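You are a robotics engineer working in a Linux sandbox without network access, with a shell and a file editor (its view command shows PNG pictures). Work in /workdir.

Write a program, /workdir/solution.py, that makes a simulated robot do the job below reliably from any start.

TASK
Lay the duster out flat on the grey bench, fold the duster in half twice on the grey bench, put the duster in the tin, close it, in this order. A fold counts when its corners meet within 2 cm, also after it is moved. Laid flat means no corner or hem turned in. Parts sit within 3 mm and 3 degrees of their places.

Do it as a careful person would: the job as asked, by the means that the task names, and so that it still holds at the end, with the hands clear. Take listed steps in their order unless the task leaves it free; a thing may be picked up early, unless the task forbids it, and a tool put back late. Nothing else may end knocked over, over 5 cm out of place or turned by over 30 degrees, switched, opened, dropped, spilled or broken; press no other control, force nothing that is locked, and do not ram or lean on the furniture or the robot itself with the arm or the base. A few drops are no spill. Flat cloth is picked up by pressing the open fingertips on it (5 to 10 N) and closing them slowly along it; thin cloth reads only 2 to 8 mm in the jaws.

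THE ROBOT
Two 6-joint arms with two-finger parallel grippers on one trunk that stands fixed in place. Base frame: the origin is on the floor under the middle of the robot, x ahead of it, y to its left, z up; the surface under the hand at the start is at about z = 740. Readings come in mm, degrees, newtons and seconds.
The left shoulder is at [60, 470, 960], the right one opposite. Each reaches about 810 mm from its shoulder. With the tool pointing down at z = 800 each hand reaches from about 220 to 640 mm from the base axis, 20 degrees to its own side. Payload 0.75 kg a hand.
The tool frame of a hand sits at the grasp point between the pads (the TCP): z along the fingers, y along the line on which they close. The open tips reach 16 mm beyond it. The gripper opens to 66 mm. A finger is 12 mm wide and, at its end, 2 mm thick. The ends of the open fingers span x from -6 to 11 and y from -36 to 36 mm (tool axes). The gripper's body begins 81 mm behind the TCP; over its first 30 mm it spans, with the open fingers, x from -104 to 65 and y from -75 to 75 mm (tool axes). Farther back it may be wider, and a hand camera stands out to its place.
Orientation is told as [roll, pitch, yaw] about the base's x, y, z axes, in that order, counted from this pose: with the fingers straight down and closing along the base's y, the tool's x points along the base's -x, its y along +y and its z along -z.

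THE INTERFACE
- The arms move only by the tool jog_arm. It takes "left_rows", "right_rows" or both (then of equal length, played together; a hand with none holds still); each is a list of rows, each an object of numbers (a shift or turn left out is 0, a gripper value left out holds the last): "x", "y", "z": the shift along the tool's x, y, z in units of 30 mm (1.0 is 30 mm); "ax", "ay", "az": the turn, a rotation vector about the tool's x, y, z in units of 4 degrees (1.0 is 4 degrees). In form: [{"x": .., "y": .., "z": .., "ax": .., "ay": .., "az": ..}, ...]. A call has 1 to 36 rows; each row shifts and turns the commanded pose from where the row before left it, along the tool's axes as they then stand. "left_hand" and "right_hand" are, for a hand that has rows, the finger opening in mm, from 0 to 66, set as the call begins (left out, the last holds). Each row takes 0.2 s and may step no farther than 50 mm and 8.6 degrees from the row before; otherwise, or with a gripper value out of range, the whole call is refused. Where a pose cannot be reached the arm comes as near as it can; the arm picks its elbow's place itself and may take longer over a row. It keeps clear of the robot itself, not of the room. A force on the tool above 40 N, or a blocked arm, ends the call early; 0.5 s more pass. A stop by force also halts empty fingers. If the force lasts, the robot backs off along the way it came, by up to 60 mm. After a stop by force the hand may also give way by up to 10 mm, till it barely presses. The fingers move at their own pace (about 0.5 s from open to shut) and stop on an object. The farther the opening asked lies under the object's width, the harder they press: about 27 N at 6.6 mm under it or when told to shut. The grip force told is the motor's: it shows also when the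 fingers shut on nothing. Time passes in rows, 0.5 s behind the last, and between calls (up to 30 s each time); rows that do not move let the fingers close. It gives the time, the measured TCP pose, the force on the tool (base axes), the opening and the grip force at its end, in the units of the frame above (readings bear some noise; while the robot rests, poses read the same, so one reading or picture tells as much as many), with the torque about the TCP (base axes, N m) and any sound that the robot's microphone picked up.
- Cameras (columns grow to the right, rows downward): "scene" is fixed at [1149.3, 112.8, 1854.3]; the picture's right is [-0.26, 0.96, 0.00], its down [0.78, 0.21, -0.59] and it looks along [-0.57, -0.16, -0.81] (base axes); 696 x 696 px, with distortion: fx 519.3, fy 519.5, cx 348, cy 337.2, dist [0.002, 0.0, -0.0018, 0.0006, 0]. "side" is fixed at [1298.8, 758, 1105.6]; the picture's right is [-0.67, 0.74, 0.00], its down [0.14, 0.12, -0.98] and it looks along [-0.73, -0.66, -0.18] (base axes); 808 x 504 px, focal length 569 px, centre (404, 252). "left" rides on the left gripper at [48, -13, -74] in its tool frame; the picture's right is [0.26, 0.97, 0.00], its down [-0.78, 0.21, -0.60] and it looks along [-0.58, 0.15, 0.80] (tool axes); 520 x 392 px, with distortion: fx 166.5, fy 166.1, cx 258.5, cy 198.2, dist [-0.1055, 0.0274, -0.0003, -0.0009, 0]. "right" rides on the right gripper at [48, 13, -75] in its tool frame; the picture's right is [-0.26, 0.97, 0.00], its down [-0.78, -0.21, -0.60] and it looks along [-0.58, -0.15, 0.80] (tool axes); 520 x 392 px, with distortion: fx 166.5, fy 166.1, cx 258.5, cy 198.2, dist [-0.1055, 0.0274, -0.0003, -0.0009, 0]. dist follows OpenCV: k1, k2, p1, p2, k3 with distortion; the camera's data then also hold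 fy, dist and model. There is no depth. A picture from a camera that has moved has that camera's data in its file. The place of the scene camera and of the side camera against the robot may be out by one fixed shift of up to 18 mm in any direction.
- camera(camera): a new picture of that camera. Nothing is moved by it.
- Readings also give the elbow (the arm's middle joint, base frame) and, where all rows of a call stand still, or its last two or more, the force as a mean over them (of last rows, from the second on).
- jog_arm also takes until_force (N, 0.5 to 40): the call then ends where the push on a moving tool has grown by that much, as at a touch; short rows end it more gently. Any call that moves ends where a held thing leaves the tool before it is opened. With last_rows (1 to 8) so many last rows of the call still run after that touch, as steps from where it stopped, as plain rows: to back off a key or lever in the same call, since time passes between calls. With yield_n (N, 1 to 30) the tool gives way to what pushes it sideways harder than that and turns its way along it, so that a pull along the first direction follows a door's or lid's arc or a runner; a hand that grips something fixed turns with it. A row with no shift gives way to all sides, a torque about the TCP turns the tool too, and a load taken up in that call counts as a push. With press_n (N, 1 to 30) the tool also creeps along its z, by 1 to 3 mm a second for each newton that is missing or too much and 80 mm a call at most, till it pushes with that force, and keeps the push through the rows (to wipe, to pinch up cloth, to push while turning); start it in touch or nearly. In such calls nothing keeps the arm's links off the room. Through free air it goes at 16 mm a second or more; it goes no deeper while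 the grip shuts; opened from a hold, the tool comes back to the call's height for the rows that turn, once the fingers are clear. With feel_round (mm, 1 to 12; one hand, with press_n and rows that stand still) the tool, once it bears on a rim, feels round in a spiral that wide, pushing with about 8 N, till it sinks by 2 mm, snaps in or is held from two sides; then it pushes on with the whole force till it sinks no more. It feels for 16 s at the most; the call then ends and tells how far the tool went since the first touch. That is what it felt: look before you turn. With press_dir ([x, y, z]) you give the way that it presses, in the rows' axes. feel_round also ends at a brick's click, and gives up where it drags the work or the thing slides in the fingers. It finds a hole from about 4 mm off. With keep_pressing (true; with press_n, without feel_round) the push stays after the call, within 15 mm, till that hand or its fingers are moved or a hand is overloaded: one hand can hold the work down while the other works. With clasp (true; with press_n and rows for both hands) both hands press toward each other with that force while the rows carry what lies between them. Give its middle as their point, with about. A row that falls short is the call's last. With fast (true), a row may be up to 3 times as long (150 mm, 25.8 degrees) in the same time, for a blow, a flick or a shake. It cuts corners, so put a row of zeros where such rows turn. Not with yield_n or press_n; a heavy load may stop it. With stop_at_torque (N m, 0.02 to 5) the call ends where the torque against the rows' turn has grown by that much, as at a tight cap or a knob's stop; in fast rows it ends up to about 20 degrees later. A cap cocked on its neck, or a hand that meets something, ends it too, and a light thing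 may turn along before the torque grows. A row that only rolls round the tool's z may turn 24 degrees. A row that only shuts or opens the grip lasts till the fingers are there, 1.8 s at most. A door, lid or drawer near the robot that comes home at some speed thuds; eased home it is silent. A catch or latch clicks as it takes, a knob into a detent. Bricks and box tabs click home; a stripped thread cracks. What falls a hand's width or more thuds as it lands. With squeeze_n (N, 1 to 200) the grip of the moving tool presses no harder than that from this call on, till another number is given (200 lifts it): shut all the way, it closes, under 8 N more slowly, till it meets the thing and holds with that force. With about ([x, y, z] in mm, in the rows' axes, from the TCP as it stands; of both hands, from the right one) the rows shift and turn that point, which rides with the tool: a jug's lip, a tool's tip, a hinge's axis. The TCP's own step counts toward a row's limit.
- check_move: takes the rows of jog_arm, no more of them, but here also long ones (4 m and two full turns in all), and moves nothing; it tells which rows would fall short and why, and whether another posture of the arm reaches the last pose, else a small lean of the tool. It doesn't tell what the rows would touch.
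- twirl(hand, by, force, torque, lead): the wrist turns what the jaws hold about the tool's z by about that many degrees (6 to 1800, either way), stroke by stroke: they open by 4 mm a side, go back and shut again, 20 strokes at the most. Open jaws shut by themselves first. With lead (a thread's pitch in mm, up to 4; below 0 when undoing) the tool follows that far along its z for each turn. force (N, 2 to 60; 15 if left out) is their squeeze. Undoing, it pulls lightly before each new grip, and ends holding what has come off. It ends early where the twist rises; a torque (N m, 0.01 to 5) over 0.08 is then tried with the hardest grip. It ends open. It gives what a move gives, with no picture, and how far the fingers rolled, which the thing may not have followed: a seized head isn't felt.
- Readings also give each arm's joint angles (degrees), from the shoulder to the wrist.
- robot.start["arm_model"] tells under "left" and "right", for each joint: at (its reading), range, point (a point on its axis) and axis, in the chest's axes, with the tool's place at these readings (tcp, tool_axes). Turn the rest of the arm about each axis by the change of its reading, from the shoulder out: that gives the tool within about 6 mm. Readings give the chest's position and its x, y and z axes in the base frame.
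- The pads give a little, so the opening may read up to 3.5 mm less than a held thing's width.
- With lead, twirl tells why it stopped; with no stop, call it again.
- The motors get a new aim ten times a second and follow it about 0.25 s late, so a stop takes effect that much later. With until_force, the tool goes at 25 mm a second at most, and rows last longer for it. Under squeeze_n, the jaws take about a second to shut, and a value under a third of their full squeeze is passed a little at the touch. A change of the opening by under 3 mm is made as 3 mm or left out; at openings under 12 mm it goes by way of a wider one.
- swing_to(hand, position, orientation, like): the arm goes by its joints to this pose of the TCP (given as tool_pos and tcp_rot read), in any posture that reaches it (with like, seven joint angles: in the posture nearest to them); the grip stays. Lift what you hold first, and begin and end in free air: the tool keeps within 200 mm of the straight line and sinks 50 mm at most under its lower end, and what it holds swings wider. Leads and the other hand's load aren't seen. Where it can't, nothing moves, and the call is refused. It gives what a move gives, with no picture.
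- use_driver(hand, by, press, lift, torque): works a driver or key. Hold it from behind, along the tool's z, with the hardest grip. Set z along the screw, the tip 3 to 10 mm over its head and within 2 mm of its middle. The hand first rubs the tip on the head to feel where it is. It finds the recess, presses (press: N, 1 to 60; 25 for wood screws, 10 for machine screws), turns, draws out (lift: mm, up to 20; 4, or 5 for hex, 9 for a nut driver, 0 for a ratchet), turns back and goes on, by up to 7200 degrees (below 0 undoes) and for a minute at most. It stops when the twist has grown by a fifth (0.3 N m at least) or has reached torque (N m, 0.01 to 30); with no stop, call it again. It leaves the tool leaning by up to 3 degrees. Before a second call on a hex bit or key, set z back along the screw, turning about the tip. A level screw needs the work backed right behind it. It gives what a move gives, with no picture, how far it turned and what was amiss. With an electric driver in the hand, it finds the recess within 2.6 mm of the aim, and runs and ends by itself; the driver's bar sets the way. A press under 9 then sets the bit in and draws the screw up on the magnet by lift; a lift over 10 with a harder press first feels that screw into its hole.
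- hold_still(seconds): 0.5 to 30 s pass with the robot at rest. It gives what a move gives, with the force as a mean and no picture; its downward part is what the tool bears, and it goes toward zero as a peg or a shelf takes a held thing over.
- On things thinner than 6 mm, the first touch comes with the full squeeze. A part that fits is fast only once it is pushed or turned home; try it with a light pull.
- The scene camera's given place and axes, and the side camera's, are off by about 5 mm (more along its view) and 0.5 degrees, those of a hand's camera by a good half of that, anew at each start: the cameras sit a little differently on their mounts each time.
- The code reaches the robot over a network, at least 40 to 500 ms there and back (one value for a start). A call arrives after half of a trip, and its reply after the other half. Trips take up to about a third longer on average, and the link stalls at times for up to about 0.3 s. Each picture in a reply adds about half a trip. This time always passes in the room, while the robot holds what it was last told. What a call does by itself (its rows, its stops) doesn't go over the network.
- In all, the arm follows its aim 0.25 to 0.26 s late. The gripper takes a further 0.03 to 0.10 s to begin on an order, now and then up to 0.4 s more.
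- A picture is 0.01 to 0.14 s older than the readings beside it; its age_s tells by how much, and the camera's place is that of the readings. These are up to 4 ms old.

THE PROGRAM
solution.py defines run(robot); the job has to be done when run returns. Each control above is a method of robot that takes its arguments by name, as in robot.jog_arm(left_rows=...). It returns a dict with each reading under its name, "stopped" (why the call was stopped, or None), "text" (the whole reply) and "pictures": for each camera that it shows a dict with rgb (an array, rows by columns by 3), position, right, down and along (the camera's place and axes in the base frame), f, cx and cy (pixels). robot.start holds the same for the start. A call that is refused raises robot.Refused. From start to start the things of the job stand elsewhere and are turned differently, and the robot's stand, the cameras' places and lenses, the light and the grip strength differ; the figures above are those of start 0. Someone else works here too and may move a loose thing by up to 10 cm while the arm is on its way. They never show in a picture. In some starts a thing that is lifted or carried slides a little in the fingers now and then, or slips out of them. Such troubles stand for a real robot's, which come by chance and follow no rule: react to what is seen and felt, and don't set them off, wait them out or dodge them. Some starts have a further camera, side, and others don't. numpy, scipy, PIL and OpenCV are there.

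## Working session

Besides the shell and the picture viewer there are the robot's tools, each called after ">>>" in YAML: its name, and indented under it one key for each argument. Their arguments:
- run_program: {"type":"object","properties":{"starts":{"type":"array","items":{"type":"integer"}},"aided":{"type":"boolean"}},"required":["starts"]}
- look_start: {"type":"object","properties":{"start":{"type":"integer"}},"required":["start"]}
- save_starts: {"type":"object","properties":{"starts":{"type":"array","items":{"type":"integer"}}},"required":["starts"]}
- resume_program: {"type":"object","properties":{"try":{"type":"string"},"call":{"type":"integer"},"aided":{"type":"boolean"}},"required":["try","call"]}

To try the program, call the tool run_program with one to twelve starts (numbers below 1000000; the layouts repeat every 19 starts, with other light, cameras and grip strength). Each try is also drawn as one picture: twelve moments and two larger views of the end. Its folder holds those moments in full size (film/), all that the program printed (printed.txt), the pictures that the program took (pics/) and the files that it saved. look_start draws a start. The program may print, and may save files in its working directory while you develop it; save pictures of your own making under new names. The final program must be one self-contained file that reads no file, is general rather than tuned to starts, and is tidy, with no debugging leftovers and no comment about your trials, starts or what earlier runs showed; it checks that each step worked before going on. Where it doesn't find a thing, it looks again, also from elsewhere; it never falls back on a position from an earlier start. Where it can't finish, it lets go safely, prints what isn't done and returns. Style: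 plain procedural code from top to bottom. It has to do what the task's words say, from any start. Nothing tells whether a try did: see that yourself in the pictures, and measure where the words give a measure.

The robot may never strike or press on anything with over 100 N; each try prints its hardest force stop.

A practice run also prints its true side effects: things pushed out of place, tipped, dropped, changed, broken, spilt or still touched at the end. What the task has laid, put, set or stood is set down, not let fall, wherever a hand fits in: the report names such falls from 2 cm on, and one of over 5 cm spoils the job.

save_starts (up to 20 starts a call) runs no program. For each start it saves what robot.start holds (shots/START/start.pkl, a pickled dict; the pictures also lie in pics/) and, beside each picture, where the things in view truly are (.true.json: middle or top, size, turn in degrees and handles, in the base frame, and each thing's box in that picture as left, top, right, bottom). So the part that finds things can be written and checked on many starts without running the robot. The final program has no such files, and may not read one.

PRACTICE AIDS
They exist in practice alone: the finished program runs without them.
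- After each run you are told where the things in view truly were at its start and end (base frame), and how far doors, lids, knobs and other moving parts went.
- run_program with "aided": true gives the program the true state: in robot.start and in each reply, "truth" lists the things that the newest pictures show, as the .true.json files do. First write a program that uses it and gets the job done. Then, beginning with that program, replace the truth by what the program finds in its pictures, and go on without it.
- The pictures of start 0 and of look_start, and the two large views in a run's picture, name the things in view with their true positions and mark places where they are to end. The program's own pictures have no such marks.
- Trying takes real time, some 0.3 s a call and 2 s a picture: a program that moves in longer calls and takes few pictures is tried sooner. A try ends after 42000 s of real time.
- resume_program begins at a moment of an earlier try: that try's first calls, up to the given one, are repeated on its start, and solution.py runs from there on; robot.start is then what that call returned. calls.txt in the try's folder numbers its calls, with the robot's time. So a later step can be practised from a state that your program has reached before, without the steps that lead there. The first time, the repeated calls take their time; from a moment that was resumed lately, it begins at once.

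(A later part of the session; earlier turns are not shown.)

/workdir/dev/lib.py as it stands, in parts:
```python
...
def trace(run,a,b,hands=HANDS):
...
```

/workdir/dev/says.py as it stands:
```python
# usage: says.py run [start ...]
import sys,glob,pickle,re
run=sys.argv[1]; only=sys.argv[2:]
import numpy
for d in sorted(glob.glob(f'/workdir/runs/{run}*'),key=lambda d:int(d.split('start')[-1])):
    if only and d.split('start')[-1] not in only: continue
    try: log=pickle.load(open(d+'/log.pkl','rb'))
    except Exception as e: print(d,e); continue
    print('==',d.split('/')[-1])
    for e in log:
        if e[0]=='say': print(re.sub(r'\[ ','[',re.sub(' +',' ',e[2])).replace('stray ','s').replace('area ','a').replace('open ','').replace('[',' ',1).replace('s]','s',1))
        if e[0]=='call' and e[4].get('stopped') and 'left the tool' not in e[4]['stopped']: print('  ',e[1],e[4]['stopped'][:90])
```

```bash
cd /workdir; python3 dev/says.py 048 32 | cut -c1-200
```

```text
== 048_start32
 21 29s calibrated 0.99/147 1.00/601 1.00/432
 37 58s lid moved True [2.7 -2.1]
 38 58s SEE [224 149] s92 a0.43 | 0.39 [99 105 135 159 200 253] top 49
 38 58s pair 180.0 r c2/6 l c3/3
 61 97s taut 153.1
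 62 97s length 182.0
 78 123s SEE [198 241] s25 a0.78 | 0.82 [186 190 236 245 293 308] top 36
 78 123s smooth 287.1 300.7
 90 144s SEE [224 241] s25 a0.91 | 0.93 [194 242 244 245 314 338] top 20
 90 144s smooth 337.0 305.9
 102 164s SEE [229 234] s12 a0.92 | 0.93 [213 242 247 247 327 344] top 15
 102 164s smooth 323.4 336.3
 114 185s SEE [238 243] s4 a1.00 | 0.99 [239 246 247 247 346 347] top 7
 136 221s pinch [1.6, 0.0]
 144 231s SEE [223 238] s13 a0.89 | 0.9 [205 238 238 239 323 327] top 21
 144 231s smooth 316.2 319.2
 156 253s SEE [240 242] s4 a1.01 | 1.0 [241 243 247 247 344 348] top 5
 181 297s SEE [119 243] s10 a0.51 | 0.54 [3 7 242 243 246 247] top 11
 189 310s depth 2.0
 197 320s shot bitten [330.9 43. 8.8] gap 1.9 grip 1.5 F -2.7 [2 8 236 238 244 246] top 30.0
 197 320s pinch [1.9, 1.5]
 201 328s SEE [123 230] s10 a0.48 | 0.5 [1 8 239 239 247 247] top 23
 212 347s SEE [120 245] s2 a0.51 | 0.52 [2 9 240 241 249 250] top 8
 224 365s depth 2.1
 232 375s shot bitten [315.8 37.9 10.6] gap 1.9 grip 0.8 F -2.7 [3 15 232 234 248 249] top 33.0
 232 375s pinch [1.9, 0.8]
 236 383s SEE [122 234] s9 a0.49 | 0.5 [3 15 235 238 250 252] top 26
 247 402s SEE [119 243] s6 a0.50 | 0.52 [3 13 233 235 245 248] top 12
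 257 417s depth 5.6
 268 432s depth 1.3
 276 442s shot bitten [308.2 26. 10. ] gap 1.9 grip 1.0 F -1.9 [4 15 231 234 246 248] top 33.0
 276 442s pinch [1.9, 1.0]
 280 450s SEE [120 237] s8 a0.49 | 0.5 [3 15 234 237 249 252] top 28
 292 470s SEE [119 246] s7 a0.51 | 0.53 [4 15 233 237 247 251] top 11
 302 485s depth 7.2
 311 497s depth -0.6
 318 507s depth 1.5
 326 517s shot bitten [307.1 8.8 9.2] gap 1.9 grip 1.3 F -2.8 [3 14 234 236 247 250] top 31.0
 326 517s pinch [1.9, 1.3]
 334 529s SEE [120 237] s11 a0.48 | 0.5 [3 14 235 238 249 252] top 22
 334 529s pair 180.0 r c2/6 l c0/5
 349 555s pinch [2.2, 0.0]
 367 584s taut 235.9
 368 584s length 172.0
 384 608s SEE [115 257] s30 a0.47 | 0.47 [50 166 200 218 233 277] top 24
 384 608s pair 180.0 r c2/9 l c3/7
 411 652s taut 263.8
 412 652s length 114.0
 428 676s SEE [63 283] s34 a0.27 | 0.31 [77 126 143 185 189 312] top 36
 428 676s pair 180.0 r c2/18 l c0/12
 449 711s taut 228.2
 450 711s length 106.0
 466 735s SEE [134 272] s75 a0.44 | 0.47 [124 158 167 177 183 319] top 29
 466 735s pair 0.0 l c0/6 r c1/26
 490 776s taut 176.1
 491 776s length 154.0
```

```bash
cd /workdir; cat dev/strip.py; ls runs/048_start32/pics | sed -n 1,400p | tr '\n' ' ' | cut -c1-3000
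```

```text
# usage: strip.py cols run first last  -> all pictures taken, cropped round the duster
exec(open('/workdir/dev/lib.py').read())
cols=int(sys.argv[1]); L=[]; W=1400//cols
for spec in sys.argv[2:]:
    run,a,b=spec.split(':')[:3]; only=spec.split(':')[3:]; log=load_run(run); use([e for e in log if e[0]=='mark'][0])
    for e in log:
        if e[0]=='call' and e[2]=='camera' and int(a)<=e[1]<=int(b) and (not only or e[3]['camera'] in only):
            c,p=pic(e); rgb=p['rgb']; m=is_purple(cv2.blur(rgb,(3,3)).astype(np.float32)/180); m=cv2.morphologyEx(m.astype(np.uint8),cv2.MORPH_OPEN,np.ones((3,3)))
            n,lab,stt,cen=cv2.connectedComponentsWithStats(m)
            if c in HANDS or n<2: crop=rgb[40:,30:-30]
            else:
                k=1+stt[1:,4].argmax(); x,y=stt[k,0]+stt[k,2]//2,stt[k,1]+stt[k,3]//2; r=int(max(55,stt[k,2]*0.62,stt[k,3]*0.8)); crop=rgb[max(0,y-r*3//4):y+r*3//4,max(0,x-r):x+r]
            L.append(label(cv2.resize(crop,(W,W*3//4),interpolation=cv2.INTER_CUBIC),f'{run[-7:]} {e[1]} {c}'))
sheet(L,cols)
000_left.json 000_left.png 000_right.json 000_right.png 000_scene.json 000_scene.png 000_side.json 000_side.png 001_scene.json 001_scene.png 002_scene.json 002_scene.png 003_scene.json 003_scene.png 005_left.json 005_left.png 006_right.json 006_right.png 009_left.json 009_left.png 010_right.json 010_right.png 013_left.json 013_left.png 014_right.json 014_right.png 017_left.json 017_left.png 018_right.json 018_right.png 020_left.json 020_left.png 021_right.json 021_right.png 024_left.json 024_left.png 025_right.json 025_right.png 028_scene.json 028_scene.png 029_scene.json 029_scene.png 032_left.json 032_left.png 045_scene.json 045_scene.png 046_scene.json 046_scene.png 049_right.json 049_right.png 050_left.json 050_left.png 076_scene.json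 076_scene.png 078_side.json 078_side.png 079_scene.json 079_scene.png 083_left.json 083_left.png 085_right.json 085_right.png 088_left.json 088_left.png 089_right.json 089_right.png 095_scene.json 095_scene.png 103_left.json 103_left.png 104_right.json 104_right.png 109_scene.json 109_scene.png 117_left.json 117_left.png 118_right.json 118_right.png 123_scene.json 123_scene.png 131_left.json 131_left.png 132_right.json 132_right.png 137_scene.json 137_scene.png 139_left.json 139_left.png 140_right.json 140_right.png 169_scene.json 169_scene.png 170_scene.json 170_scene.png 171_scene.json 171_scene.png 178_left.json 178_left.png 180_right.json 180_right.png 184_scene.json 184_scene.png 186_left.json 186_left.png 187_right.json 187_right.png 200_side.json 200_side.png 203_side.json 203_side.png 204_scene.json 204_scene.png 207_side.json 207_side.png 211_scene.json 211_scene.png 213_left.json 213_left.png 219_left.json 219_left.png 227_left.json 227_left.png 228_side.json 228_side.png 232_scene.json 232_scene.png 238_left.json 238_left.png 239_right.json 239_right.png 244_scene.json 244_scene.png 246_left.json 246_left.png 256_left.json 256_left.png 264_left.json 264_left.png 265_side.json 265_side.png 269_scene.json 269_scene.png 275_left.json 275_left.png 276_right.json 276_right.png 280_scene.json 280_scene.png 282_left.json 282_left.png 290_left.json 290_left.png 302_left.json 302_left.png 309_left.json 309_left.png 310_side.json 310_side.png 315_scene.json 315_scene.png 322_left.json 322_left.png 323_right.json 323_right.png 327_scene.json 327_scene.png 329_left.json 329_left.png 337_left.json 337_left.png 347_left.json 347_left.png 354_left.json 354_left.png 361_left.json 361_left.png 362_side.json 362_side.png 369_scene.json 369_scene.png 370_scene.json 370_scene.png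 371_scene.json 371_scene.png 373_right.json 373_right.png 374_left.json 374_left.png 406_scene.json 406_scene.png 408_side.json 408_side.png 409_scene.json 409_scene.png 413_left.json 413_left.png 414_right.json 414_right.png 417_left.json 417_left.png 418_right.json 418_right.png 422_scene.json 422_scene.png 424_right.json 424_right.png 425_left.json 425_left.png 451_scene.json 451_scene.png 453_side.json 453_side.png 454_scene.json 454_scene.p
```

```bash
cd /workdir; cat dev/lib.py | head -60; for s in 31 32 33 34 35 37 38 39 40 42; do python3 dev/says.py 048 $s | grep -E "==|depth|bitten|drawn|gripped|uneven|packet" | cut -c1-150; done
```

```text
import glob, pickle, json, sys, time
from PIL import Image
for f in sorted(glob.glob('/workdir/src/*.py')): exec(compile(open(f).read(), f, 'exec'))
np.set_printoptions(precision=1, suppress=True, linewidth=200)
def load_start(st):
    s = pickle.load(open(f'/workdir/shots/{st}/start.pkl', 'rb'))
    S.arm = {h: load_arm(h, s) for h in HANDS}; S.scene_error = np.zeros(6)
    T = {t['name']: t for t in json.load(open(f'/workdir/shots/{st}/pics/000_scene.true.json'))['things']}
    return s, {'bench': np.r_[T['grey bench']['top'][:2], 0.], 'lid': np.r_[T['blue lid']['centre'][:2], T['blue lid']['yaw']], 'tin': np.r_[T['tin']['centre'][:2], T['tin']['yaw']]}
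def diff(a, b): return None if a is None else np.r_[a[:2]-b[:2], wrap(a[2]-b[2], 90)]
def u8(im): return (np.clip(im*190, 0, 255)).astype(np.uint8)
def sheet(L, cols, name='m'):
    h = max(i.shape[0] for i in L); w = max(i.shape[1] for i in L); out = np.zeros((h*math.ceil(len(L)/cols), w*cols, 3), np.uint8)
    for k, i in enumerate(L): out[k//cols*h:k//cols*h+i.shape[0], k%cols*w:k%cols*w+i.shape[1]] = i
    Image.fromarray(out).save(f'/workdir/pics/{name}.png')
def load_run(d):
    d = f'/workdir/runs/{d}'; log = pickle.load(open(d + '/log.pkl', 'rb'))
    files = sorted(f for f in glob.glob(d + '/pics/*.png') if not f.split('/')[-1].startswith('000_'))
    k = len(files) - sum(len(e[4]['pictures']) for e in log if e[0] == 'call')
    for e in log:
        if e[0] == 'call':
            for c, p in e[4]['pictures'].items():
                p['file'] = files[k] if 0 <= k < len(files) else None; k += 1
    return log
def pic(e):
    c, p = next(iter(e[4]['pictures'].items())); return c, dict(p, rgb=np.array(Image.open(p['file']).convert('RGB')))
def view_of(e): return make_view(*pic(e))
def use(m): vars(S).update(m[3])
def label(im, t, y=14):
    im = np.ascontiguousarray(im); cv2.putText(im, t, (3, y), 0, 0.45, (255, 0, 0), 1); return im
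def P(x,h):
    ax=Rotation.from_euler("xyz",x[4][h+"_tcp_rot"],degrees=True).as_matrix()@DOWN_POSE
    return pose_at(h,inverse(S.arm[h],np.array(x[4][h+'_tool_pos']),ax))
def trace(run,a,b,hands=HANDS):
    log=load_run(run); use([e for e in log if e[0]=='mark'][0])
    for e in log:
        if e[0]=='call' and a<=e[1]<=b:
            if e[2]=='camera':
                d=[t for t in e[4].get('truth') or [] if t['name']=='duster']
                print(e[1],'cam',e[3]['camera'],np.array(d[0]['own_corners']).astype(int).tolist() if d else '')
            else:
                print(e[1],f"{e[4]['time']:.0f}s",*[f"{h[0]} {P(e,h)[0]-[0,0,740]} yaw{heading(-P(e,h)[1][:,0]):.0f} z{P(e,h)[1][:2,2]*57} F{e[4][h+'_wrist_force'][2]:.0f} g{e[4][h+'_finger_gap']}" for h in hands], e[4]['stopped'] or '', [l for l in e[4]['text'].split('\n') if ':' not in l or 'row' in l] or '')
== 048_start31
 127 198s depth 2.2
 135 208s shot bitten [331.4 47. 7.2] gap 2.6 grip 0.8 F -2.5 [17 24 203 218 226 242] top 34.0
 165 256s depth 1.2
 173 269s shot bitten [310.7 31.8 7.7] gap 2.6 grip 7.9 F -2.6 [13 17 212 225 229 242] top 31.0
 176 272s shot drawn [277. 23.3 32.4] gap 2.6 grip 7.3 F 1.5 [12 15 165 177 180 192] top 53.0
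 193 289s gripped 3.0 [6 6 153 157 158 162] 2.9
 194 289s uneven [2.8 -2.7] [164.7 153.1]
 205 312s packet [122.7 130.3] 0.95
 233 363s packet [126.5 120.9] 0.96
== 048_start32
 189 310s depth 2.0
 197 320s shot bitten [330.9 43. 8.8] gap 1.9 grip 1.5 F -2.7 [2 8 236 238 244 246] top 30.0
 224 365s depth 2.1
 232 375s shot bitten [315.8 37.9 10.6] gap 1.9 grip 0.8 F -2.7 [3 15 232 234 248 249] top 33.0
 257 417s depth 5.6
 268 432s depth 1.3
 276 442s shot bitten [308.2 26. 10. ] gap 1.9 grip 1.0 F -1.9 [4 15 231 234 246 248] top 33.0
 302 485s depth 7.2
 311 497s depth -0.6
 318 507s depth 1.5
 326 517s shot bitten [307.1 8.8 9.2] gap 1.9 grip 1.3 F -2.8 [3 14 234 236 247 250] top 31.0
== 048_start33
 322 443s depth 6.7
 333 455s depth 5.4
 340 463s depth 3.0
 348 472s shot bitten [333.8 45.2 8.8] gap 3.1 grip 4.2 F -2.5 [3 4 233 233 236 236] top 29.0
 351 475s shot drawn [306.1 36.5 31.8] gap 3.1 grip 3.8 F 1.0 [2 3 183 183 185 185] top 51.0
 371 492s gripped 3.9 [1 2 160 160 161 161] 13.0
 372 492s uneven [-0.3 8.3] [160. 167.9]
 383 513s packet [122.2 122.8] 0.98
 411 559s packet [124. 125.3] 0.96
== 048_start34
 320 450s depth 4.2
 327 458s depth 1.4
 335 465s shot bitten [332.1 48.1 8.1] gap 1.8 grip 1.9 F -2.1 [2 5 241 241 242 242] top 26.0
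 358 497s depth 1.9
 366 505s shot bitten [313.3 41. 8. ] gap 1.8 grip 1.8 F -2.4 [3 6 241 242 242 243] top 26.0
 390 538s depth 2.0
 398 546s shot bitten [310.1 32.7 8.9] gap 2.5 grip 15.0 F -2.8 [2 7 234 236 236 238] top 29.0
 401 549s shot drawn [279.9 28.2 33.3] gap 2.5 grip 15.3 F 1.5 [2 7 181 182 183 184] top 53.0
 419 562s gripped 4.0 [3 6 162 162 163 163] 7.9
 420 562s uneven [-1.2 10.9] [161. 166.4]
 431 582s packet [124.4 124.6] 0.96
 457 623s packet [123.7 123.9] 0.95
== 048_start35
 229 310s depth 5.0
 236 318s depth 3.0
 244 326s shot bitten [329.2 42.9 7. ] gap 3.1 grip 3.5 F -2.6 [2 2 233 233 235 235] top 28.0
 247 329s shot drawn [297.3 34. 32.6] gap 3.1 grip 3.6 F 1.0 [2 3 179 179 181 181] top 53.0
 266 345s gripped 4.3 [1 1 160 161 161 162] 9.9
 267 345s uneven [-0. -14.5] [167.5 158.9]
 278 366s packet [124.3 123. ] 0.97
 305 410s packet [124.2 125.2] 0.96
== 048_start37
 282 383s depth 2.3
 290 390s shot bitten [334.4 44.3 6.4] gap 2.4 grip 16.9 F -2.1 [2 8 228 229 235 236] top 27.0
 293 393s shot drawn [303.4 32.9 33.8] gap 2.4 grip 16.9 F 0.5 [1 8 158 158 165 165] top 55.0
 311 408s gripped 3.7 [18 43 104 122 141 159] 5.7
 312 408s uneven [4.8 64.1] [134.1 205.1]
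== 048_start38
 167 228s depth 1.2
 175 236s shot bitten [328.8 40.9 5.9] gap 2.3 grip 11.4 F -3.1 [2 3 234 236 237 239] top 29.0
 178 239s shot drawn [297.8 30.2 31.8] gap 2.3 grip 11.1 F 2.8 [2 4 187 189 191 193] top 54.0
 196 253s gripped 2.3 [3 4 184 185 188 189] 1.4
 243 319s depth 9.8
 251 328s depth 1.6
 259 340s shot bitten [295.2 29.7 3.1] gap 2.0 grip 21.9 F -0.6 [3 4 210 211 214 214] top 33.0
 262 344s shot drawn [265.5 20.8 21.6] gap 2.0 grip 22.0 F 1.8 [4 4 159 160 161 163] top 45.0
 281 358s gripped 12.5 [2 8 157 157 164 164] 21.3
 282 358s uneven [19.4 -5.1] [149.8 190.4]
 448 583s depth 12.0
 456 592s depth 7.5
 465 602s depth 1.7
 473 610s shot bitten [329.5 40.9 8.2] gap 2.0 grip 21.7 F -1.7 [3 6 234 234 237 237] top 31.0
 476 613s shot drawn [308.4 35.4 32.8] gap 2.0 grip 22.1 F 1.3 [3 5 183 184 186 187] top 56.0
 495 628s gripped 4.3 [2 6 163 164 166 167] 10.6
 496 628s uneven [24.3 16.5] [159. 159.5]
 540 690s depth 7.9
 548 698s depth 2.0
 556 707s shot bitten [298.9 52.9 5.9] gap 2.6 grip 11.6 F -3.3 [3 6 225 227 227 229] top 29.0
 559 710s shot drawn [271.2 41.4 31.5] gap 2.6 grip 11.1 F 1.3 [3 6 172 174 174 176] top 55.0
 575 723s gripped 4.6 [3 7 163 165 166 168] 10.7
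 576 723s uneven [-3.4 7. ] [161. 161.6]
 587 743s packet [125.1 125.9] 0.96
 614 788s packet [123.8 126.1] 0.97
== 048_start39
 423 585s depth 3.6
 431 592s shot bitten [330.8 45.2 9.6] gap 2.6 grip 0.1 F -2.0 [7 8 237 243 244 250] top 30.0
 458 629s depth 3.2
 466 638s depth 0.3
 474 647s shot bitten [311.3 54.3 12. ] gap 2.6 grip 0.3 F -2.3 [6 7 238 243 244 249] top 32.0
 501 684s depth 4.2
 509 693s shot bitten [312.5 56.3 11.6] gap 1.9 grip 0.0 F 1.0 [5 6 241 244 247 250] top 22.0
 535 728s depth 1.2
 543 740s shot bitten [312.1 66.1 3.1] gap 1.6 grip 33.1 F -0.2 [5 7 235 239 240 245] top 26.0
 546 744s shot drawn [276.5 75.7 24.5] gap 2.9 grip 0.0 F 0.6 [6 6 236 241 241 247] top 31.0
 566 760s gripped 2.2 [4 12 223 227 230 233] 1.9
== 048_start40
 138 198s depth 11.0
 145 206s depth 5.4
 153 215s depth 2.0
 161 224s shot bitten [326.4 43. 6.2] gap 2.3 grip 20.7 F 0.0 [2 8 227 228 233 234] top 28.0
 164 227s shot drawn [304.3 38.3 22.4] gap 2.3 grip 21.7 F 0.7 [2 7 190 192 194 196] top 43.0
 182 244s gripped 4.6 [1 6 161 162 164 165] 9.1
 183 244s uneven [2.4 -2.5] [162.4 162.8]
 194 265s packet [125.1 124.1] 0.96
 222 311s packet [127.7 125. ] 0.95
== 048_start42
 384 616s depth 4.1
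 393 628s depth 4.2
 400 637s depth 2.5
 408 648s shot bitten [334.2 38.9 8.7] gap 3.0 grip 2.6 F 0.6 [3 11 237 237 241 241] top 29.0
 411 652s shot drawn [302.7 34.4 19.6] gap 2.0 grip 26.1 F -0.3 [2 9 202 203 204 205] top 41.0
 429 671s gripped 4.3 [1 10 166 166 167 168] 9.8
 430 671s uneven [-3.7 8.7] [155.9 162.6]
 441 694s packet [124.6 125.3] 0.96
 469 743s packet [123.6 126.7] 0.96
```

```bash
cd /workdir; python3 dev/strip.py 4 048_start31:134:135 048_start32:196:197 048_start32:231:232 048_start34:334:335 048_start34:365:366 048_start39:430:431 048_start39:473:474 048_start35:243:244 048_start33:347:348 048_start42:407:408
```

```text
(no output)
```

View /workdir/pics/m.png

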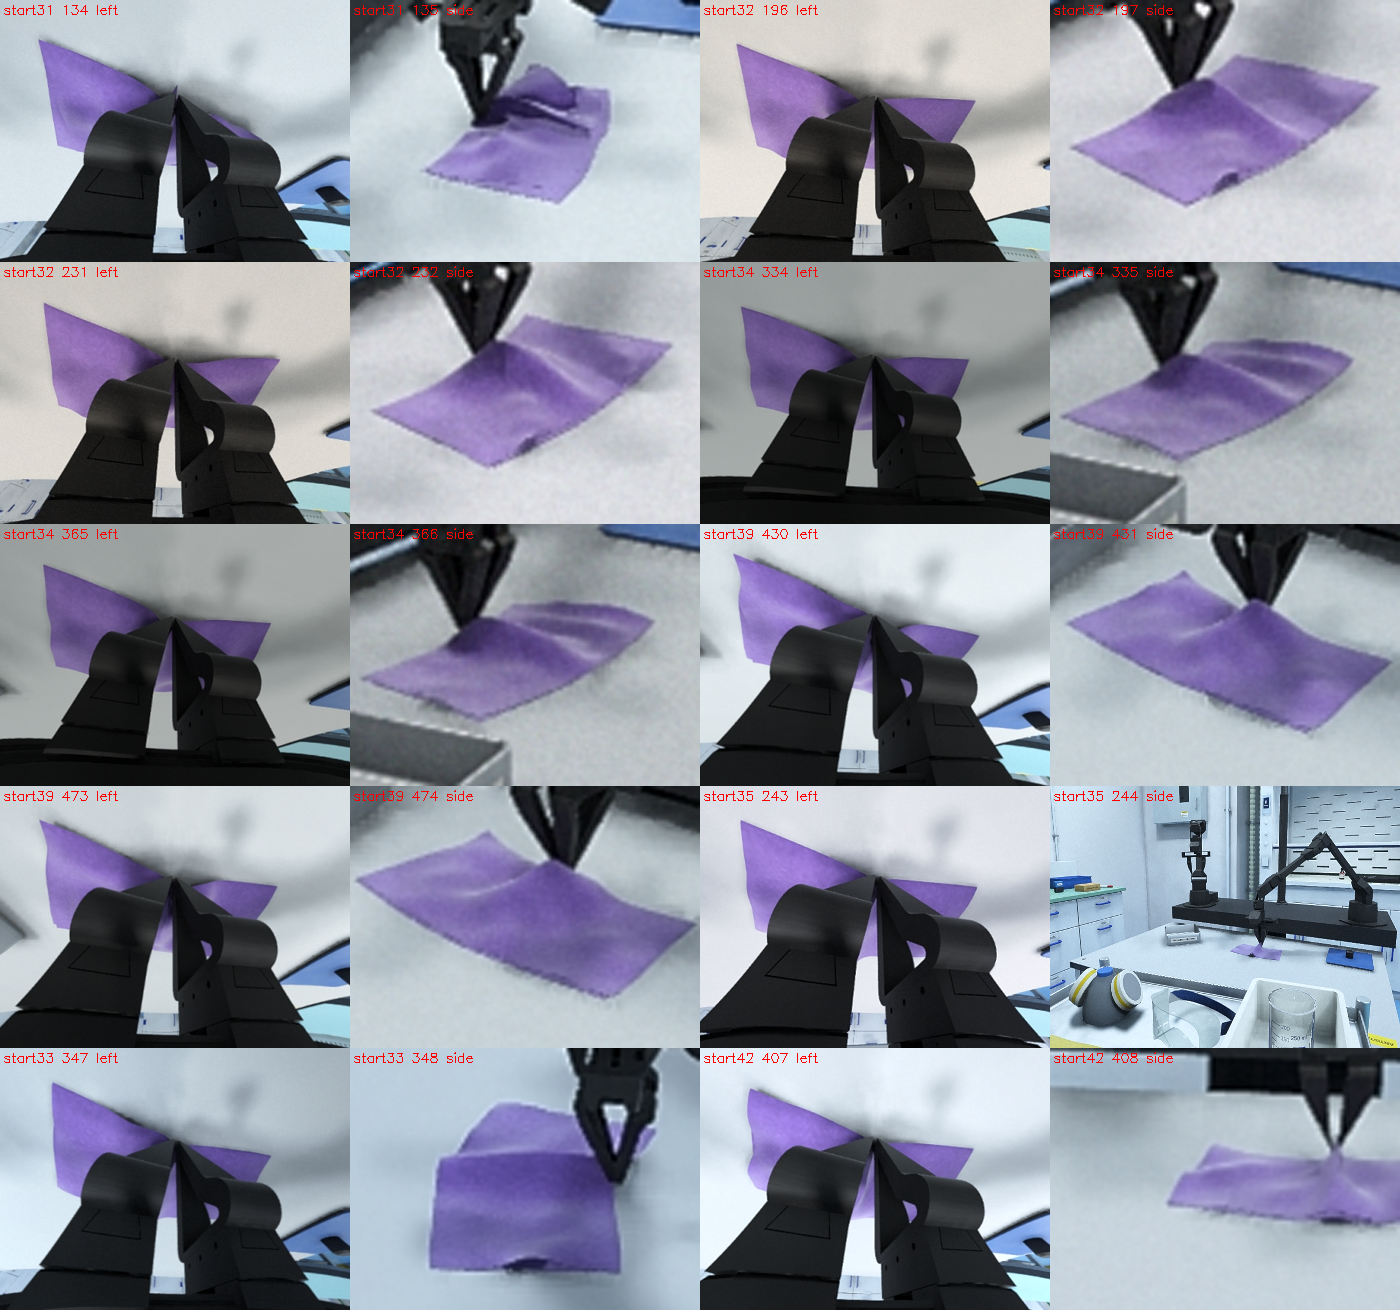

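```bash
cd /workdir; python3 dev/says.py 048 40 | tail -32 | cut -c1-170; python3 - <<'E'
exec(open('/workdir/dev/lib.py').read())
trace('048_start40',182,203,['left'])
E
python3 dev/strip.py 4 048_start40:178:204
```

```text
 38 50s SEE [248 138] s55 a0.47 | 0.43 [113 115 118 158 187 264] top 43
 38 50s pair 180.0 r c3/7 l c0/8
 62 84s taut 195.3
 63 84s length 134.0
 79 110s SEE [200 226] s11 a0.78 | 0.78 [207 209 218 225 304 304] top 34
 79 110s smooth 298.8 307.8
 91 129s SEE [226 231] s16 a0.91 | 0.9 [219 231 236 238 322 332] top 18
 91 129s smooth 326.6 321.2
 103 148s SEE [242 241] s6 a1.02 | 1.0 [243 244 245 246 346 346] top 3
 130 186s SEE [133 244] s8 a0.56 | 0.51 [4 9 242 244 245 247] top 18
 138 198s depth 11.0
 145 206s depth 5.4
 153 215s depth 2.0
 161 224s shot bitten [326.4 43. 6.2] gap 2.3 grip 20.7 F 0.0 [2 8 227 228 233 234] top 28.0
 161 224s pinch [2.3, 20.7]
 164 227s shot drawn [304.3 38.3 22.4] gap 2.3 grip 21.7 F 0.7 [2 7 190 192 194 196] top 43.0
 171 234s shot slid [406. 41.3 13.7] gap 36.2 grip 0.1 F -0.4 [2 8 190 192 195 197] top 40.0
 174 236s shot nipped [405.4 41.6 11.7] gap 4.1 grip 20.9 F -0.2 [1 7 155 156 158 159] top 43.0
 179 241s shot slid [363. 38.8 17.9] gap 36.1 grip 0.1 F -2.5 [1 7 158 158 160 160] top 38.0
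 182 244s shot nipped [363.8 35.9 20.8] gap 4.6 grip 9.1 F -0.3 [1 6 161 162 164 165] top 42.0
 182 244s gripped 4.6 [1 6 161 162 164 165] 9.1
 183 244s uneven [2.4 -2.5] [162.4 162.8]
 192 261s SEE [121 118] s7 a0.25 | 0.28 [1 9 10 24 29 31] top 15
 194 265s packet [125.1 124.1] 0.96
 209 287s taken 3.2 [2 10 10 24 29 31]
 222 311s SEE [122 123] s4 a0.26 | 0.28 [4 5 6 6 7 10] top 26
 222 311s packet [127.7 125. ] 0.95
 239 337s lid moved True [1.8 -0. ]
 251 350s tin again [0.5 1.6 -0.2] 40
 257 359s low [2.3 0.3 1.6]
 258 361s down [2.3 0.3 0.6] 29.2
 261 363s free [2. 0. 34. 0. 0.] [-0.2 0.4 -0.7 -1.3] [-0.2 0.6 -0. -0.8]
182 cam side [[427, 122, 742], [432, 125, 741], [432, -39, 741], [431, -40, 741]]
183 cam left [[427, 122, 742], [432, 125, 741], [432, -39, 741], [431, -40, 741]]
184 253s l [299.  151.7  36.5] yaw10 z[-5.6 35.5] F1 g4.6  
185 cam side [[346, 248, 744], [343, 257, 741], [342, 256, 741], [327, 229, 740]]
186 cam scene [[346, 248, 744], [343, 257, 741], [342, 256, 741], [327, 229, 740]]
187 255s l [300.  135.5  12.1] yaw10 z[-6.4 36. ] F2 g4.8  
188 cam side [[345, 239, 746], [343, 250, 742], [342, 249, 741], [327, 224, 740]]
189 256s l [296.2 149.2  17.2] yaw10 z[-6.6 36.6] F-3 g43.9  
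190 259s l [305.5 104.6  89.3] yaw10 z[-4.7 26.4] F-2 g43.8  
191 261s l [301.4 333.1 261.7] yaw-29 z[-0.  -0.8] F1 g43.8  
192 cam scene [[344, 242, 744], [343, 251, 741], [342, 250, 741], [327, 225, 740]]
193 265s l [312.  177.4 160.9] yaw9 z[-0.1  0.1] F-1 g65.8  
194 cam left [[344, 242, 744], [343, 251, 741], [342, 250, 741], [327, 225, 740]]
195 cam scene [[344, 242, 744], [343, 251, 741], [342, 250, 741], [327, 225, 740]]
196 270s l [288.8 198.1  70.8] yaw12 z[  3.6 -17.3] F1 g0.0  
197 cam right [[344, 242, 744], [343, 251, 741], [342, 250, 741], [327, 225, 740]]
198 272s l [286.1 201.8   9.3] yaw11 z[  3.3 -17.4] F2 g0.0  
199 273s l [286.5 203.1   2.4] yaw12 z[  3.7 -17.4] F4 g0.0  
200 275s l [286.5 203.3   1.9] yaw12 z[  3.6 -17.3] F6 g0.0  
201 276s l [286.6 203.2   2. ] yaw12 z[  3.7 -17.4] F7 g0.0  
202 278s l [286.6 203.2   2. ] yaw12 z[  3.6 -17.4] F6 g0.0  
203 279s l [286.6 203.2   2. ] yaw12 z[  3.6 -17.4] F7 g0.0  
```

View /workdir/pics/m.png

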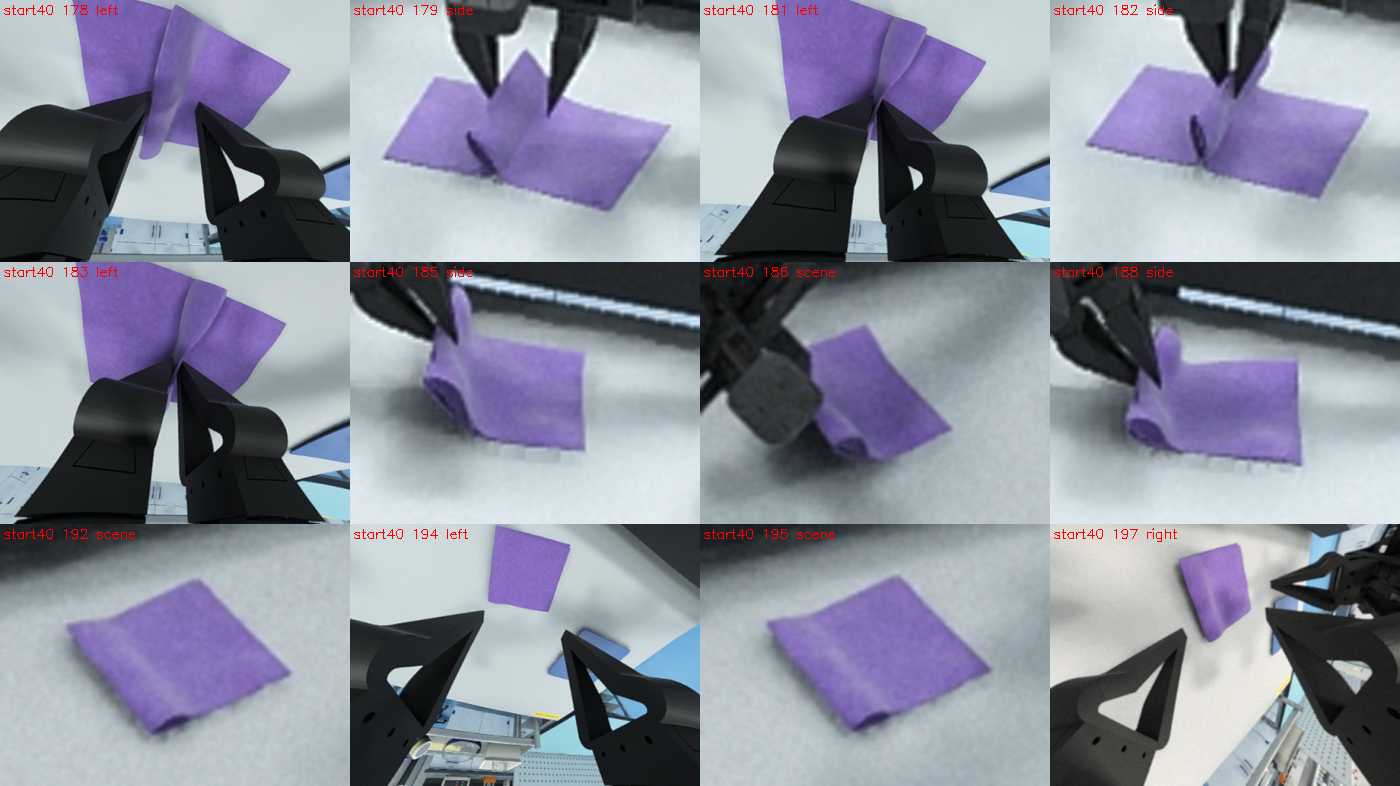

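```bash
cd /workdir; ls runs | grep -E "^04[0-7]"; for r in 041 042 043 044 045 046 047; do echo == $r; grep -hE "SEE|packet|lay|variant|try" runs/${r}_*/printed.txt | cut -c1-130 | tail -14; done; cat dev/x1.py
```

```text
040_start22
041_start22
042_start22
043_start22
044_start22
045_start22
046_start22
047_start22
== 041
[237 313s] SEE [122 244] stray 11 area 0.52 | open 0.52 [  5   5 241 242 246 247] top 19
== 042
[237 313s] SEE [122 244] stray 11 area 0.52 | open 0.52 [  5   5 241 242 246 247] top 19
== 043
== 044
== 045
== 046
[277 362s] SEE [120 121] stray 11 area 0.26 | open 0.28 [10 11 11 12 17 21] top 19
[277 362s] packet [125.  137.4] 0.86
== 047
[287 368s] SEE [125 119] stray 20 area 0.26 | open 0.27 [ 5  9 12 13 13 14] top 24
[287 368s] packet [137.3 142.1] 0.78
VERBOSE = True
LIMIT = 1e9
DEPTHS = (2.0,)
def body(robot):
    resumed(robot)
    for h in HANDS: S.arm[h].squeeze = 0
    packet = fold_again(np.array([399.7, 41.4, 2.4, 120.9, 240.3]))
def run(robot): dev_run(robot, body)
```

```bash
cd /workdir; cat dev/t41.py; cat dev/says.py; python3 dev/says.py 048 37 | tail -25 | cut -c1-150;  python3 dev/strip.py 4 048_start37:281:313
```

```text
exec(open('/workdir/dev/lib.py').read())
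np.set_printoptions(precision=1, suppress=True, linewidth=220)
def sp(T):
    C=np.array(T['duster']['own_corners']); D=np.linalg.norm(C[:,None]-C[None],axis=2); return np.sort(D[np.triu_indices(4,1)]).round().astype(int)
for run in sys.argv[1:]:
  for d in sorted(glob.glob(f'/workdir/runs/{run}*'),key=lambda d:int(d.split('start')[-1])):
    try: log=pickle.load(open(d+'/log.pkl','rb'))
    except Exception: continue
    T=None
    for e in log:
        if e[0]=='mark' and 'duster' in e[4]: T=e[4]
        if e[0]=='note' and e[2][0]=='packet':
            C=np.array(T['duster']['own_corners'])
            print(d.split('/')[-1], e[1], 'tin ' if C[0,1]<-100 else 'bench', *e[2][1:], sp(T), 'top',T['duster']['top_z']-740, (C-C.mean(0)).round().astype(int).tolist())
# usage: says.py run [start ...]
import sys,glob,pickle,re
run=sys.argv[1]; only=sys.argv[2:]
import numpy
for d in sorted(glob.glob(f'/workdir/runs/{run}*'),key=lambda d:int(d.split('start')[-1])):
    if only and d.split('start')[-1] not in only: continue
    try: log=pickle.load(open(d+'/log.pkl','rb'))
    except Exception as e: print(d,e); continue
    print('==',d.split('/')[-1])
    for e in log:
        if e[0]=='say': print(re.sub(r'\[ ','[',re.sub(' +',' ',e[2])).replace('stray ','s').replace('area ','a').replace('open ','').replace('[',' ',1).replace('s]','s',1))
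        if e[0]=='call' and e[4].get('stopped') and 'left the tool' not in e[4]['stopped']: print('  ',e[1],e[4]['stopped'][:90])
 373 492s taut 214.7
 374 492s length 124.0
 390 518s SEE [143 237] s46 a0.47 | 0.47 [20 178 210 229 237 254] top 32
 390 518s pair 180.0 r c0/18 l c2/3
 405 538s pinch [0.0, 2.0]
 423 561s taut 236.1
 424 561s length 94.0
 440 580s SEE [100 258] s35 a0.37 | 0.37 [47 124 202 219 235 264] top 40
 440 580s pair 0.0 l c3/3 r c0/113
 459 607s taut 174.0
 460 607s length 118.0
 476 633s SEE [161 253] s60 a0.55 | 0.5 [62 93 183 232 244 287] top 25
 476 633s pair 180.0 r c0/16 l c3/5
 496 661s taut 197.5
 497 661s length 170.0
 513 682s SEE [107 230] s43 a0.37 | 0.41 [32 52 175 197 209 226] top 38
 513 682s pair 0.0 l c2/13 r c1/9
 537 713s taut 161.5
 538 713s length 182.0
 554 740s SEE [202 221] s67 a0.59 | 0.58 [157 164 201 232 245 294] top 29
 554 740s pair 180.0 r c0/7 l c3/5
 578 772s taut 219.5
 579 772s length 188.0
 595 790s SEE [221 236] s28 a0.88 | 0.88 [187 233 237 243 308 328] top 29
 595 790s smooth 322.6 315.9
```

View /workdir/pics/m.png

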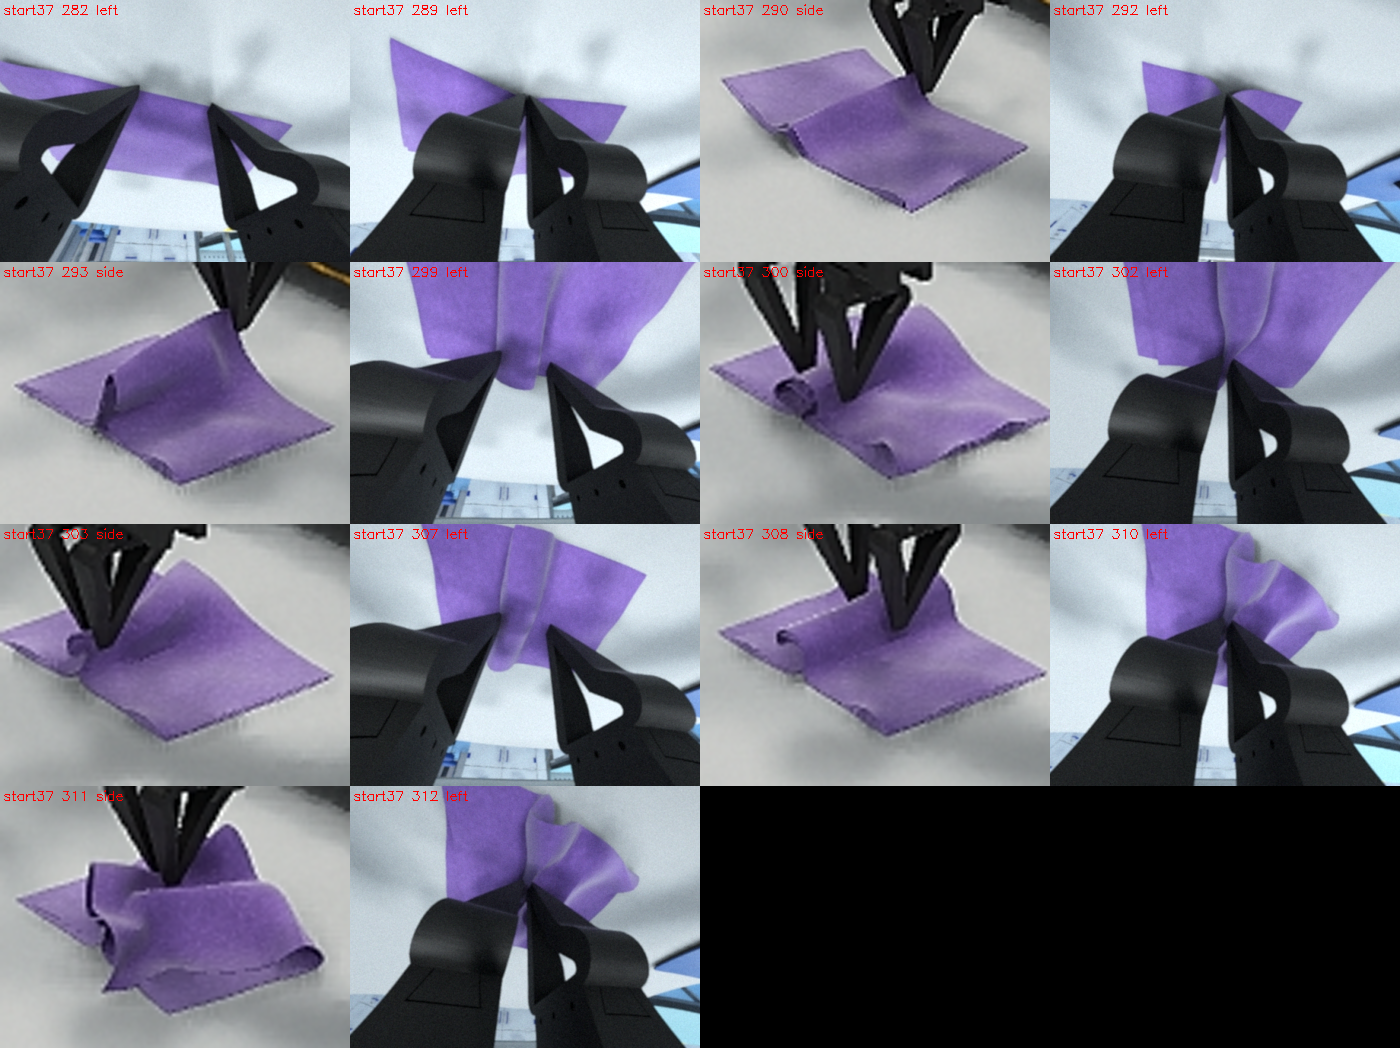

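```bash
cd /workdir; grep -nE "LAY|lay_down" dev/src_039/g_fold.py | cut -c1-190; ls dev; python3 - <<'E'
import pickle,glob
for r in range(36,49):
    for d in sorted(glob.glob(f'/workdir/runs/0{r}*')):
        try: log=pickle.load(open(d+'/log.pkl','rb'))
        except Exception: continue
        tag=None; out=[]
        for e in log:
            if e[0]=='mark' and e[2] in('fold2','pinched','over'): tag=e[2]
            if e[0]=='note' and e[2][0]=='lay' and tag=='fold2': out.append(f'q{e[2][1]}')
            if e[0]=='say' and 'SEE' in e[2] and tag=='fold2': out.append(e[2].split('open')[-1][6:].replace('  ',' ')); tag=None
        if out: print(d[-11:],*out)
E
python3 dev/says.py 048 31 38 | cut -c1-130 | grep -vE "taut|length|pair|smooth" | head -80
```

```text
6:LAY = ((-135, 135, 0.4), (-135, 114, 0.5), (-55, 82, 0.8), (-22, 44, 1.0), (0, 11, 1.0))
18:def lay_down(paths, quick):
33:    return turning + lay_poses(carried(pose, start, end), end[2], FOLD_TILT, LAY + LEAVE)
73:    held = lay_down({hand: [within_reach(hand, pose) for pose in first_fold_path(poses[hand], start, end)] for hand in HANDS}, 2)
88:        laying = lay_poses((above(place, 0.0), grip_axes(into - 90)), into + 180, PACKET_TILT, LAY + LEAVE)
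177:            path = lay_poses((above(end, 0.0), grip_axes(end[2] - 90)), end[2] + 180, PACKET_TILT, LAY + LEAVE)
178:            return see_packet(end[2]) if lay_down({hand: [raised(hand, 120.0)] + path}, 2) else None
270:    return holds("right") and lay_down({"right": tin_path()[1:]}, 0) and lies_in_tin()
base0.py
base1.py
blobs.py
brief.sh
build.sh
cache.py
cal.pkl
cal0.py
cal1.py
cal2.pkl
cal2.py
chain.py
chain2.py
close.py
cls.py
cls2.py
data.py
e1.py
e10.py
e2.py
e3.py
e4.py
e5.py
e6.py
e7.py
e8.py
e9.py
ed.py
f2.py
flats.py
full.py
geo0.py
hangs.py
hooks.py
lays.py
lib.py
lids.py
mont.py
names.py
pick.py
resume.py
says.py
sees.py
smoke.py
src_032
src_035
src_037
src_038
src_039
src_old
strip.py
t1.py
t10.py
t11.py
t12.py
t13.py
t14.py
t15.py
t16.py
t17.py
t18.py
t19.py
t2.py
t20.py
t21.py
t22.py
t23.py
t24.py
t25.py
t26.py
t27.py
t28.py
t29.py
t3.py
t30.py
t31.py
t32.py
t33.py
t4.py
t40.py
t41.py
t42.py
t43.py
t44.py
t5.py
t6.py
t7.py
t8.py
t9.py
v.py
x1.py
/037_start0 [ 1 2 2 10 11 12] top 16
037_start13 [ 2 4 4 9 9 12] top 17
037_start16 [ 3 6 6 6 12 12] top 13
/037_start6 [2 5 5 5 9 9] top 15
/037_start8 [28 40 56 61 78 83] top 26
038_start11 [ 9 10 15 32 42 46] top 23
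038_start14 [23 25 27 36 47 55] top 44
038_start18 [ 50 58 73 76 109 125] top 60
/038_start2 [ 3 4 5 8 12 13] top 13
/038_start4 [ 8 9 11 11 15 18] top 15
/038_start7 [2 2 3 6 7 8] top 16
039_start21 q2 [ 2 3 5 5 8 10] top 11
039_start25 q2 [ 5 6 8 9 14 16] top 19
039_start27 q2 [ 4 5 6 45 49 51] top 27
039_start29 q2 [ 7 8 14 16 20 22] top 23
039_start30 q2 [ 5 6 6 14 16 19] top 34
046_start22 q0 [10 11 11 12 17 21] top 19
047_start22 q0 [ 5 9 12 13 13 14] top 24
048_start31 q0 [ 1 3 13 13 14 14] top 11
048_start33 q0 [1 2 2 4 5 5] top 14
048_start34 q0 [ 4 6 8 10 11 12] top 16
048_start35 q0 [2 3 3 4 5 6] top 14
048_start38 q0 [ 4 4 5 10 13 13] top 17
048_start40 q0 [ 1 9 10 24 29 31] top 15
048_start42 q0 [ 2 9 10 12 12 16] top 14
== 048_start31
 21 28s calibrated 0.99/196 1.00/549 0.99/422
 38 57s lid moved True [-0.3 -5.9]
 39 57s SEE [248 146] s56 a0.50 | 0.43 [113 114 118 157 187 264] top 43
 78 122s SEE [203 237] s18 a0.81 | 0.81 [197 217 227 242 309 315] top 35
 90 141s SEE [236 238] s6 a0.98 | 0.98 [239 240 241 242 331 349] top 10
 119 186s SEE [121 246] s12 a0.52 | 0.52 [6 10 236 241 246 251] top 14
 127 198s depth 2.2
 135 208s shot bitten [331.4 47. 7.2] gap 2.6 grip 0.8 F -2.5 [17 24 203 218 226 242] top 34.0
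 135 208s pinch [2.6, 0.8]
 139 215s SEE [117 231] s21 a0.46 | 0.46 [16 23 209 223 232 246] top 32
 151 236s SEE [121 243] s4 a0.51 | 0.52 [14 19 213 226 232 245] top 21
 165 256s depth 1.2
 173 269s shot bitten [310.7 31.8 7.7] gap 2.6 grip 7.9 F -2.6 [13 17 212 225 229 242] top 31.0
 173 269s pinch [2.6, 7.9]
 176 272s shot drawn [277. 23.3 32.4] gap 2.6 grip 7.3 F 1.5 [12 15 165 177 180 192] top 53.0
 183 281s shot slid [377.8 31.9 13.6] gap 35.6 grip 0.2 F -1.8 [12 15 165 177 180 192] top 41.0
 186 283s shot nipped [376.4 30.9 15.1] gap 3.0 grip 26.3 F -0.3 [5 7 151 154 157 160] top 50.0
 190 287s shot slid [336.2 28.5 18.2] gap 36.0 grip 0.1 F -2.4 [5 6 153 156 158 161] top 42.0
 193 289s shot nipped [336.1 28.6 18.4] gap 3.0 grip 2.9 F -0.4 [6 6 153 157 158 162] top 48.0
 193 289s gripped 3.0 [6 6 153 157 158 162] 2.9
 194 289s uneven [2.8 -2.7] [164.7 153.1]
 203 308s SEE [122 127] s6 a0.27 | 0.29 [1 3 13 13 14 14] top 11
 205 312s packet [122.7 130.3] 0.95
 220 336s taken 2.6 [2 3 12 13 13 14]
 233 363s SEE [120 124] s5 a0.26 | 0.29 [1 2 10 11 11 12] top 12
 233 363s packet [126.5 120.9] 0.96
 239 372s closely left lid [0. 0. 0.] 0 [0. 0. 0. 0.]
 243 377s lid moved False [38.5 353.1]
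 257 400s lid moved True [8.7 -3.3]
 267 415s tin again [-1.5 1.7 -0. ] 40
 273 425s low [2.4 0.6 3.9]
 274 427s down [2. 0.7 -1.5] 29.0
 277 430s free [2. 1. 34. 0. 0.] [-1. -0.9 -1.2 -1.3] [-1.4 -1. -0.7 -1.1]
== 048_start38
 21 23s calibrated 0.97/174 0.97/657 0.99/482
 35 44s lid moved False [-40.8 -170.4]
 49 62s lid moved True [-0.9 -6.2]
 50 62s SEE [215 123] s64 a0.35 | 0.34 [95 97 101 141 193 236] top 48
 97 125s SEE [235 165] s29 a0.62 | 0.62 [128 178 222 238 272 278] top 39
 109 143s SEE [203 225] s49 a0.73 | 0.76 [129 221 235 237 275 300] top 34
 121 161s SEE [222 238] s27 a0.88 | 0.89 [216 230 237 244 303 351] top 20
 133 179s SEE [238 243] s4 a1.00 | 1.0 [245 246 246 247 347 349] top 7
 158 215s SEE [120 241] s5 a0.50 | 0.52 [1 3 244 245 247 248] top 8
 167 228s depth 1.2
 175 236s shot bitten [328.8 40.9 5.9] gap 2.3 grip 11.4 F -3.1 [2 3 234 236 237 239] top 29.0
 175 236s pinch [2.3, 11.4]
 178 239s shot drawn [297.8 30.2 31.8] gap 2.3 grip 11.1 F 2.8 [2 4 187 189 191 193] top 54.0
 183 243s shot slid [398.1 38.6 15.3] gap 36.5 grip 0.1 F -0.5 [2 3 188 190 191 193] top 41.0
 186 245s shot nipped [399.4 37.4 16.8] gap 2.3 grip 21.7 F 0.7 [2 4 181 182 184 185] top 47.0
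 193 251s shot slid [354.7 38.6 17.3] gap 36.2 grip 0.0 F -2.2 [4 5 180 182 184 186] top 37.0
 196 253s shot nipped [353.2 38.9 17.9] gap 2.3 grip 1.4 F -0.4 [3 4 184 185 188 189] top 39.0
 196 253s gripped 2.3 [3 4 184 185 188 189] 1.4
 200 259s SEE [120 187] s14 a0.39 | 0.41 [4 4 184 187 188 191] top 40
 212 278s SEE [121 224] s23 a0.45 | 0.48 [4 4 192 194 195 198] top 25
 218 287s SEE [121 224] s23 a0.45 | 0.48 [4 4 192 194 195 198] top 25
 229 302s SEE [121 230] s24 a0.46 | 0.49 [4 5 203 207 208 211] top 24
 243 319s depth 9.8
 251 328s depth 1.6
 259 340s shot bitten [295.2 29.7 3.1] gap 2.0 grip 21.9 F -0.6 [3 4 210 211 214 214] top 33.0
 259 340s pinch [2.0, 21.9]
 262 344s shot drawn [265.5 20.8 21.6] gap 2.0 grip 22.0 F 1.8 [4 4 159 160 161 163] top 45.0
 268 349s shot slid [366.7 36.2 17. ] gap 36.0 grip 0.0 F 0.1 [4 4 159 161 162 165] top 41.0
 271 351s shot nipped [367.5 36.2 16.9] gap 3.5 grip 21.7 F 0.9 [3 4 154 155 157 159] top 47.0
 278 356s shot slid [327.3 29.9 21.3] gap 36.5 grip 0.0 F -0.1 [2 8 157 157 164 164] top 41.0
 281 358s shot nipped [326.9 28.4 21.8] gap 12.5 grip 21.3 F 0.8 [2 8 157 157 164 164] top 41.0
 281 358s gripped 12.5 [2 8 157 157 164 164] 21.3
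 282 358s uneven [19.4 -5.1] [149.8 190.4]
 286 365s SEE [129 168] s19 a0.35 | 0.37 [2 8 157 157 164 164] top 40
 297 382s SEE [121 225] s20 a0.45 | 0.48 [2 8 199 201 207 209] top 22
 307 395s SEE [122 225] s20 a0.45 | 0.48 [2 8 199 201 207 209] top 22
 343 446s SEE [137 240] s23 a0.56 | 0.57 [79 101 241 247 250 269] top 36
 384 495s SEE [218 240] s31 a0.83 | 0.85 [182 230 236 243 314 317] top 30
 396 513s SEE [219 238] s14 a0.92 | 0.93 [217 237 238 240 326 333] top 25
 407 529s SEE [240 244] s9 a1.01 | 1.0 [242 243 245 246 338 352] top 12
 435 566s SEE [126 242] s9 a0.53 | 0.52 [7 11 246 247 247 248] top 19
 448 583s depth 12.0
 456 592s depth 7.5
 465 602s depth 1.7
 473 610s shot bitten [329.5 40.9 8.2] gap 2.0 grip 21.7 F -1.7 [3 6 234 234 237 237] top 31.0
```

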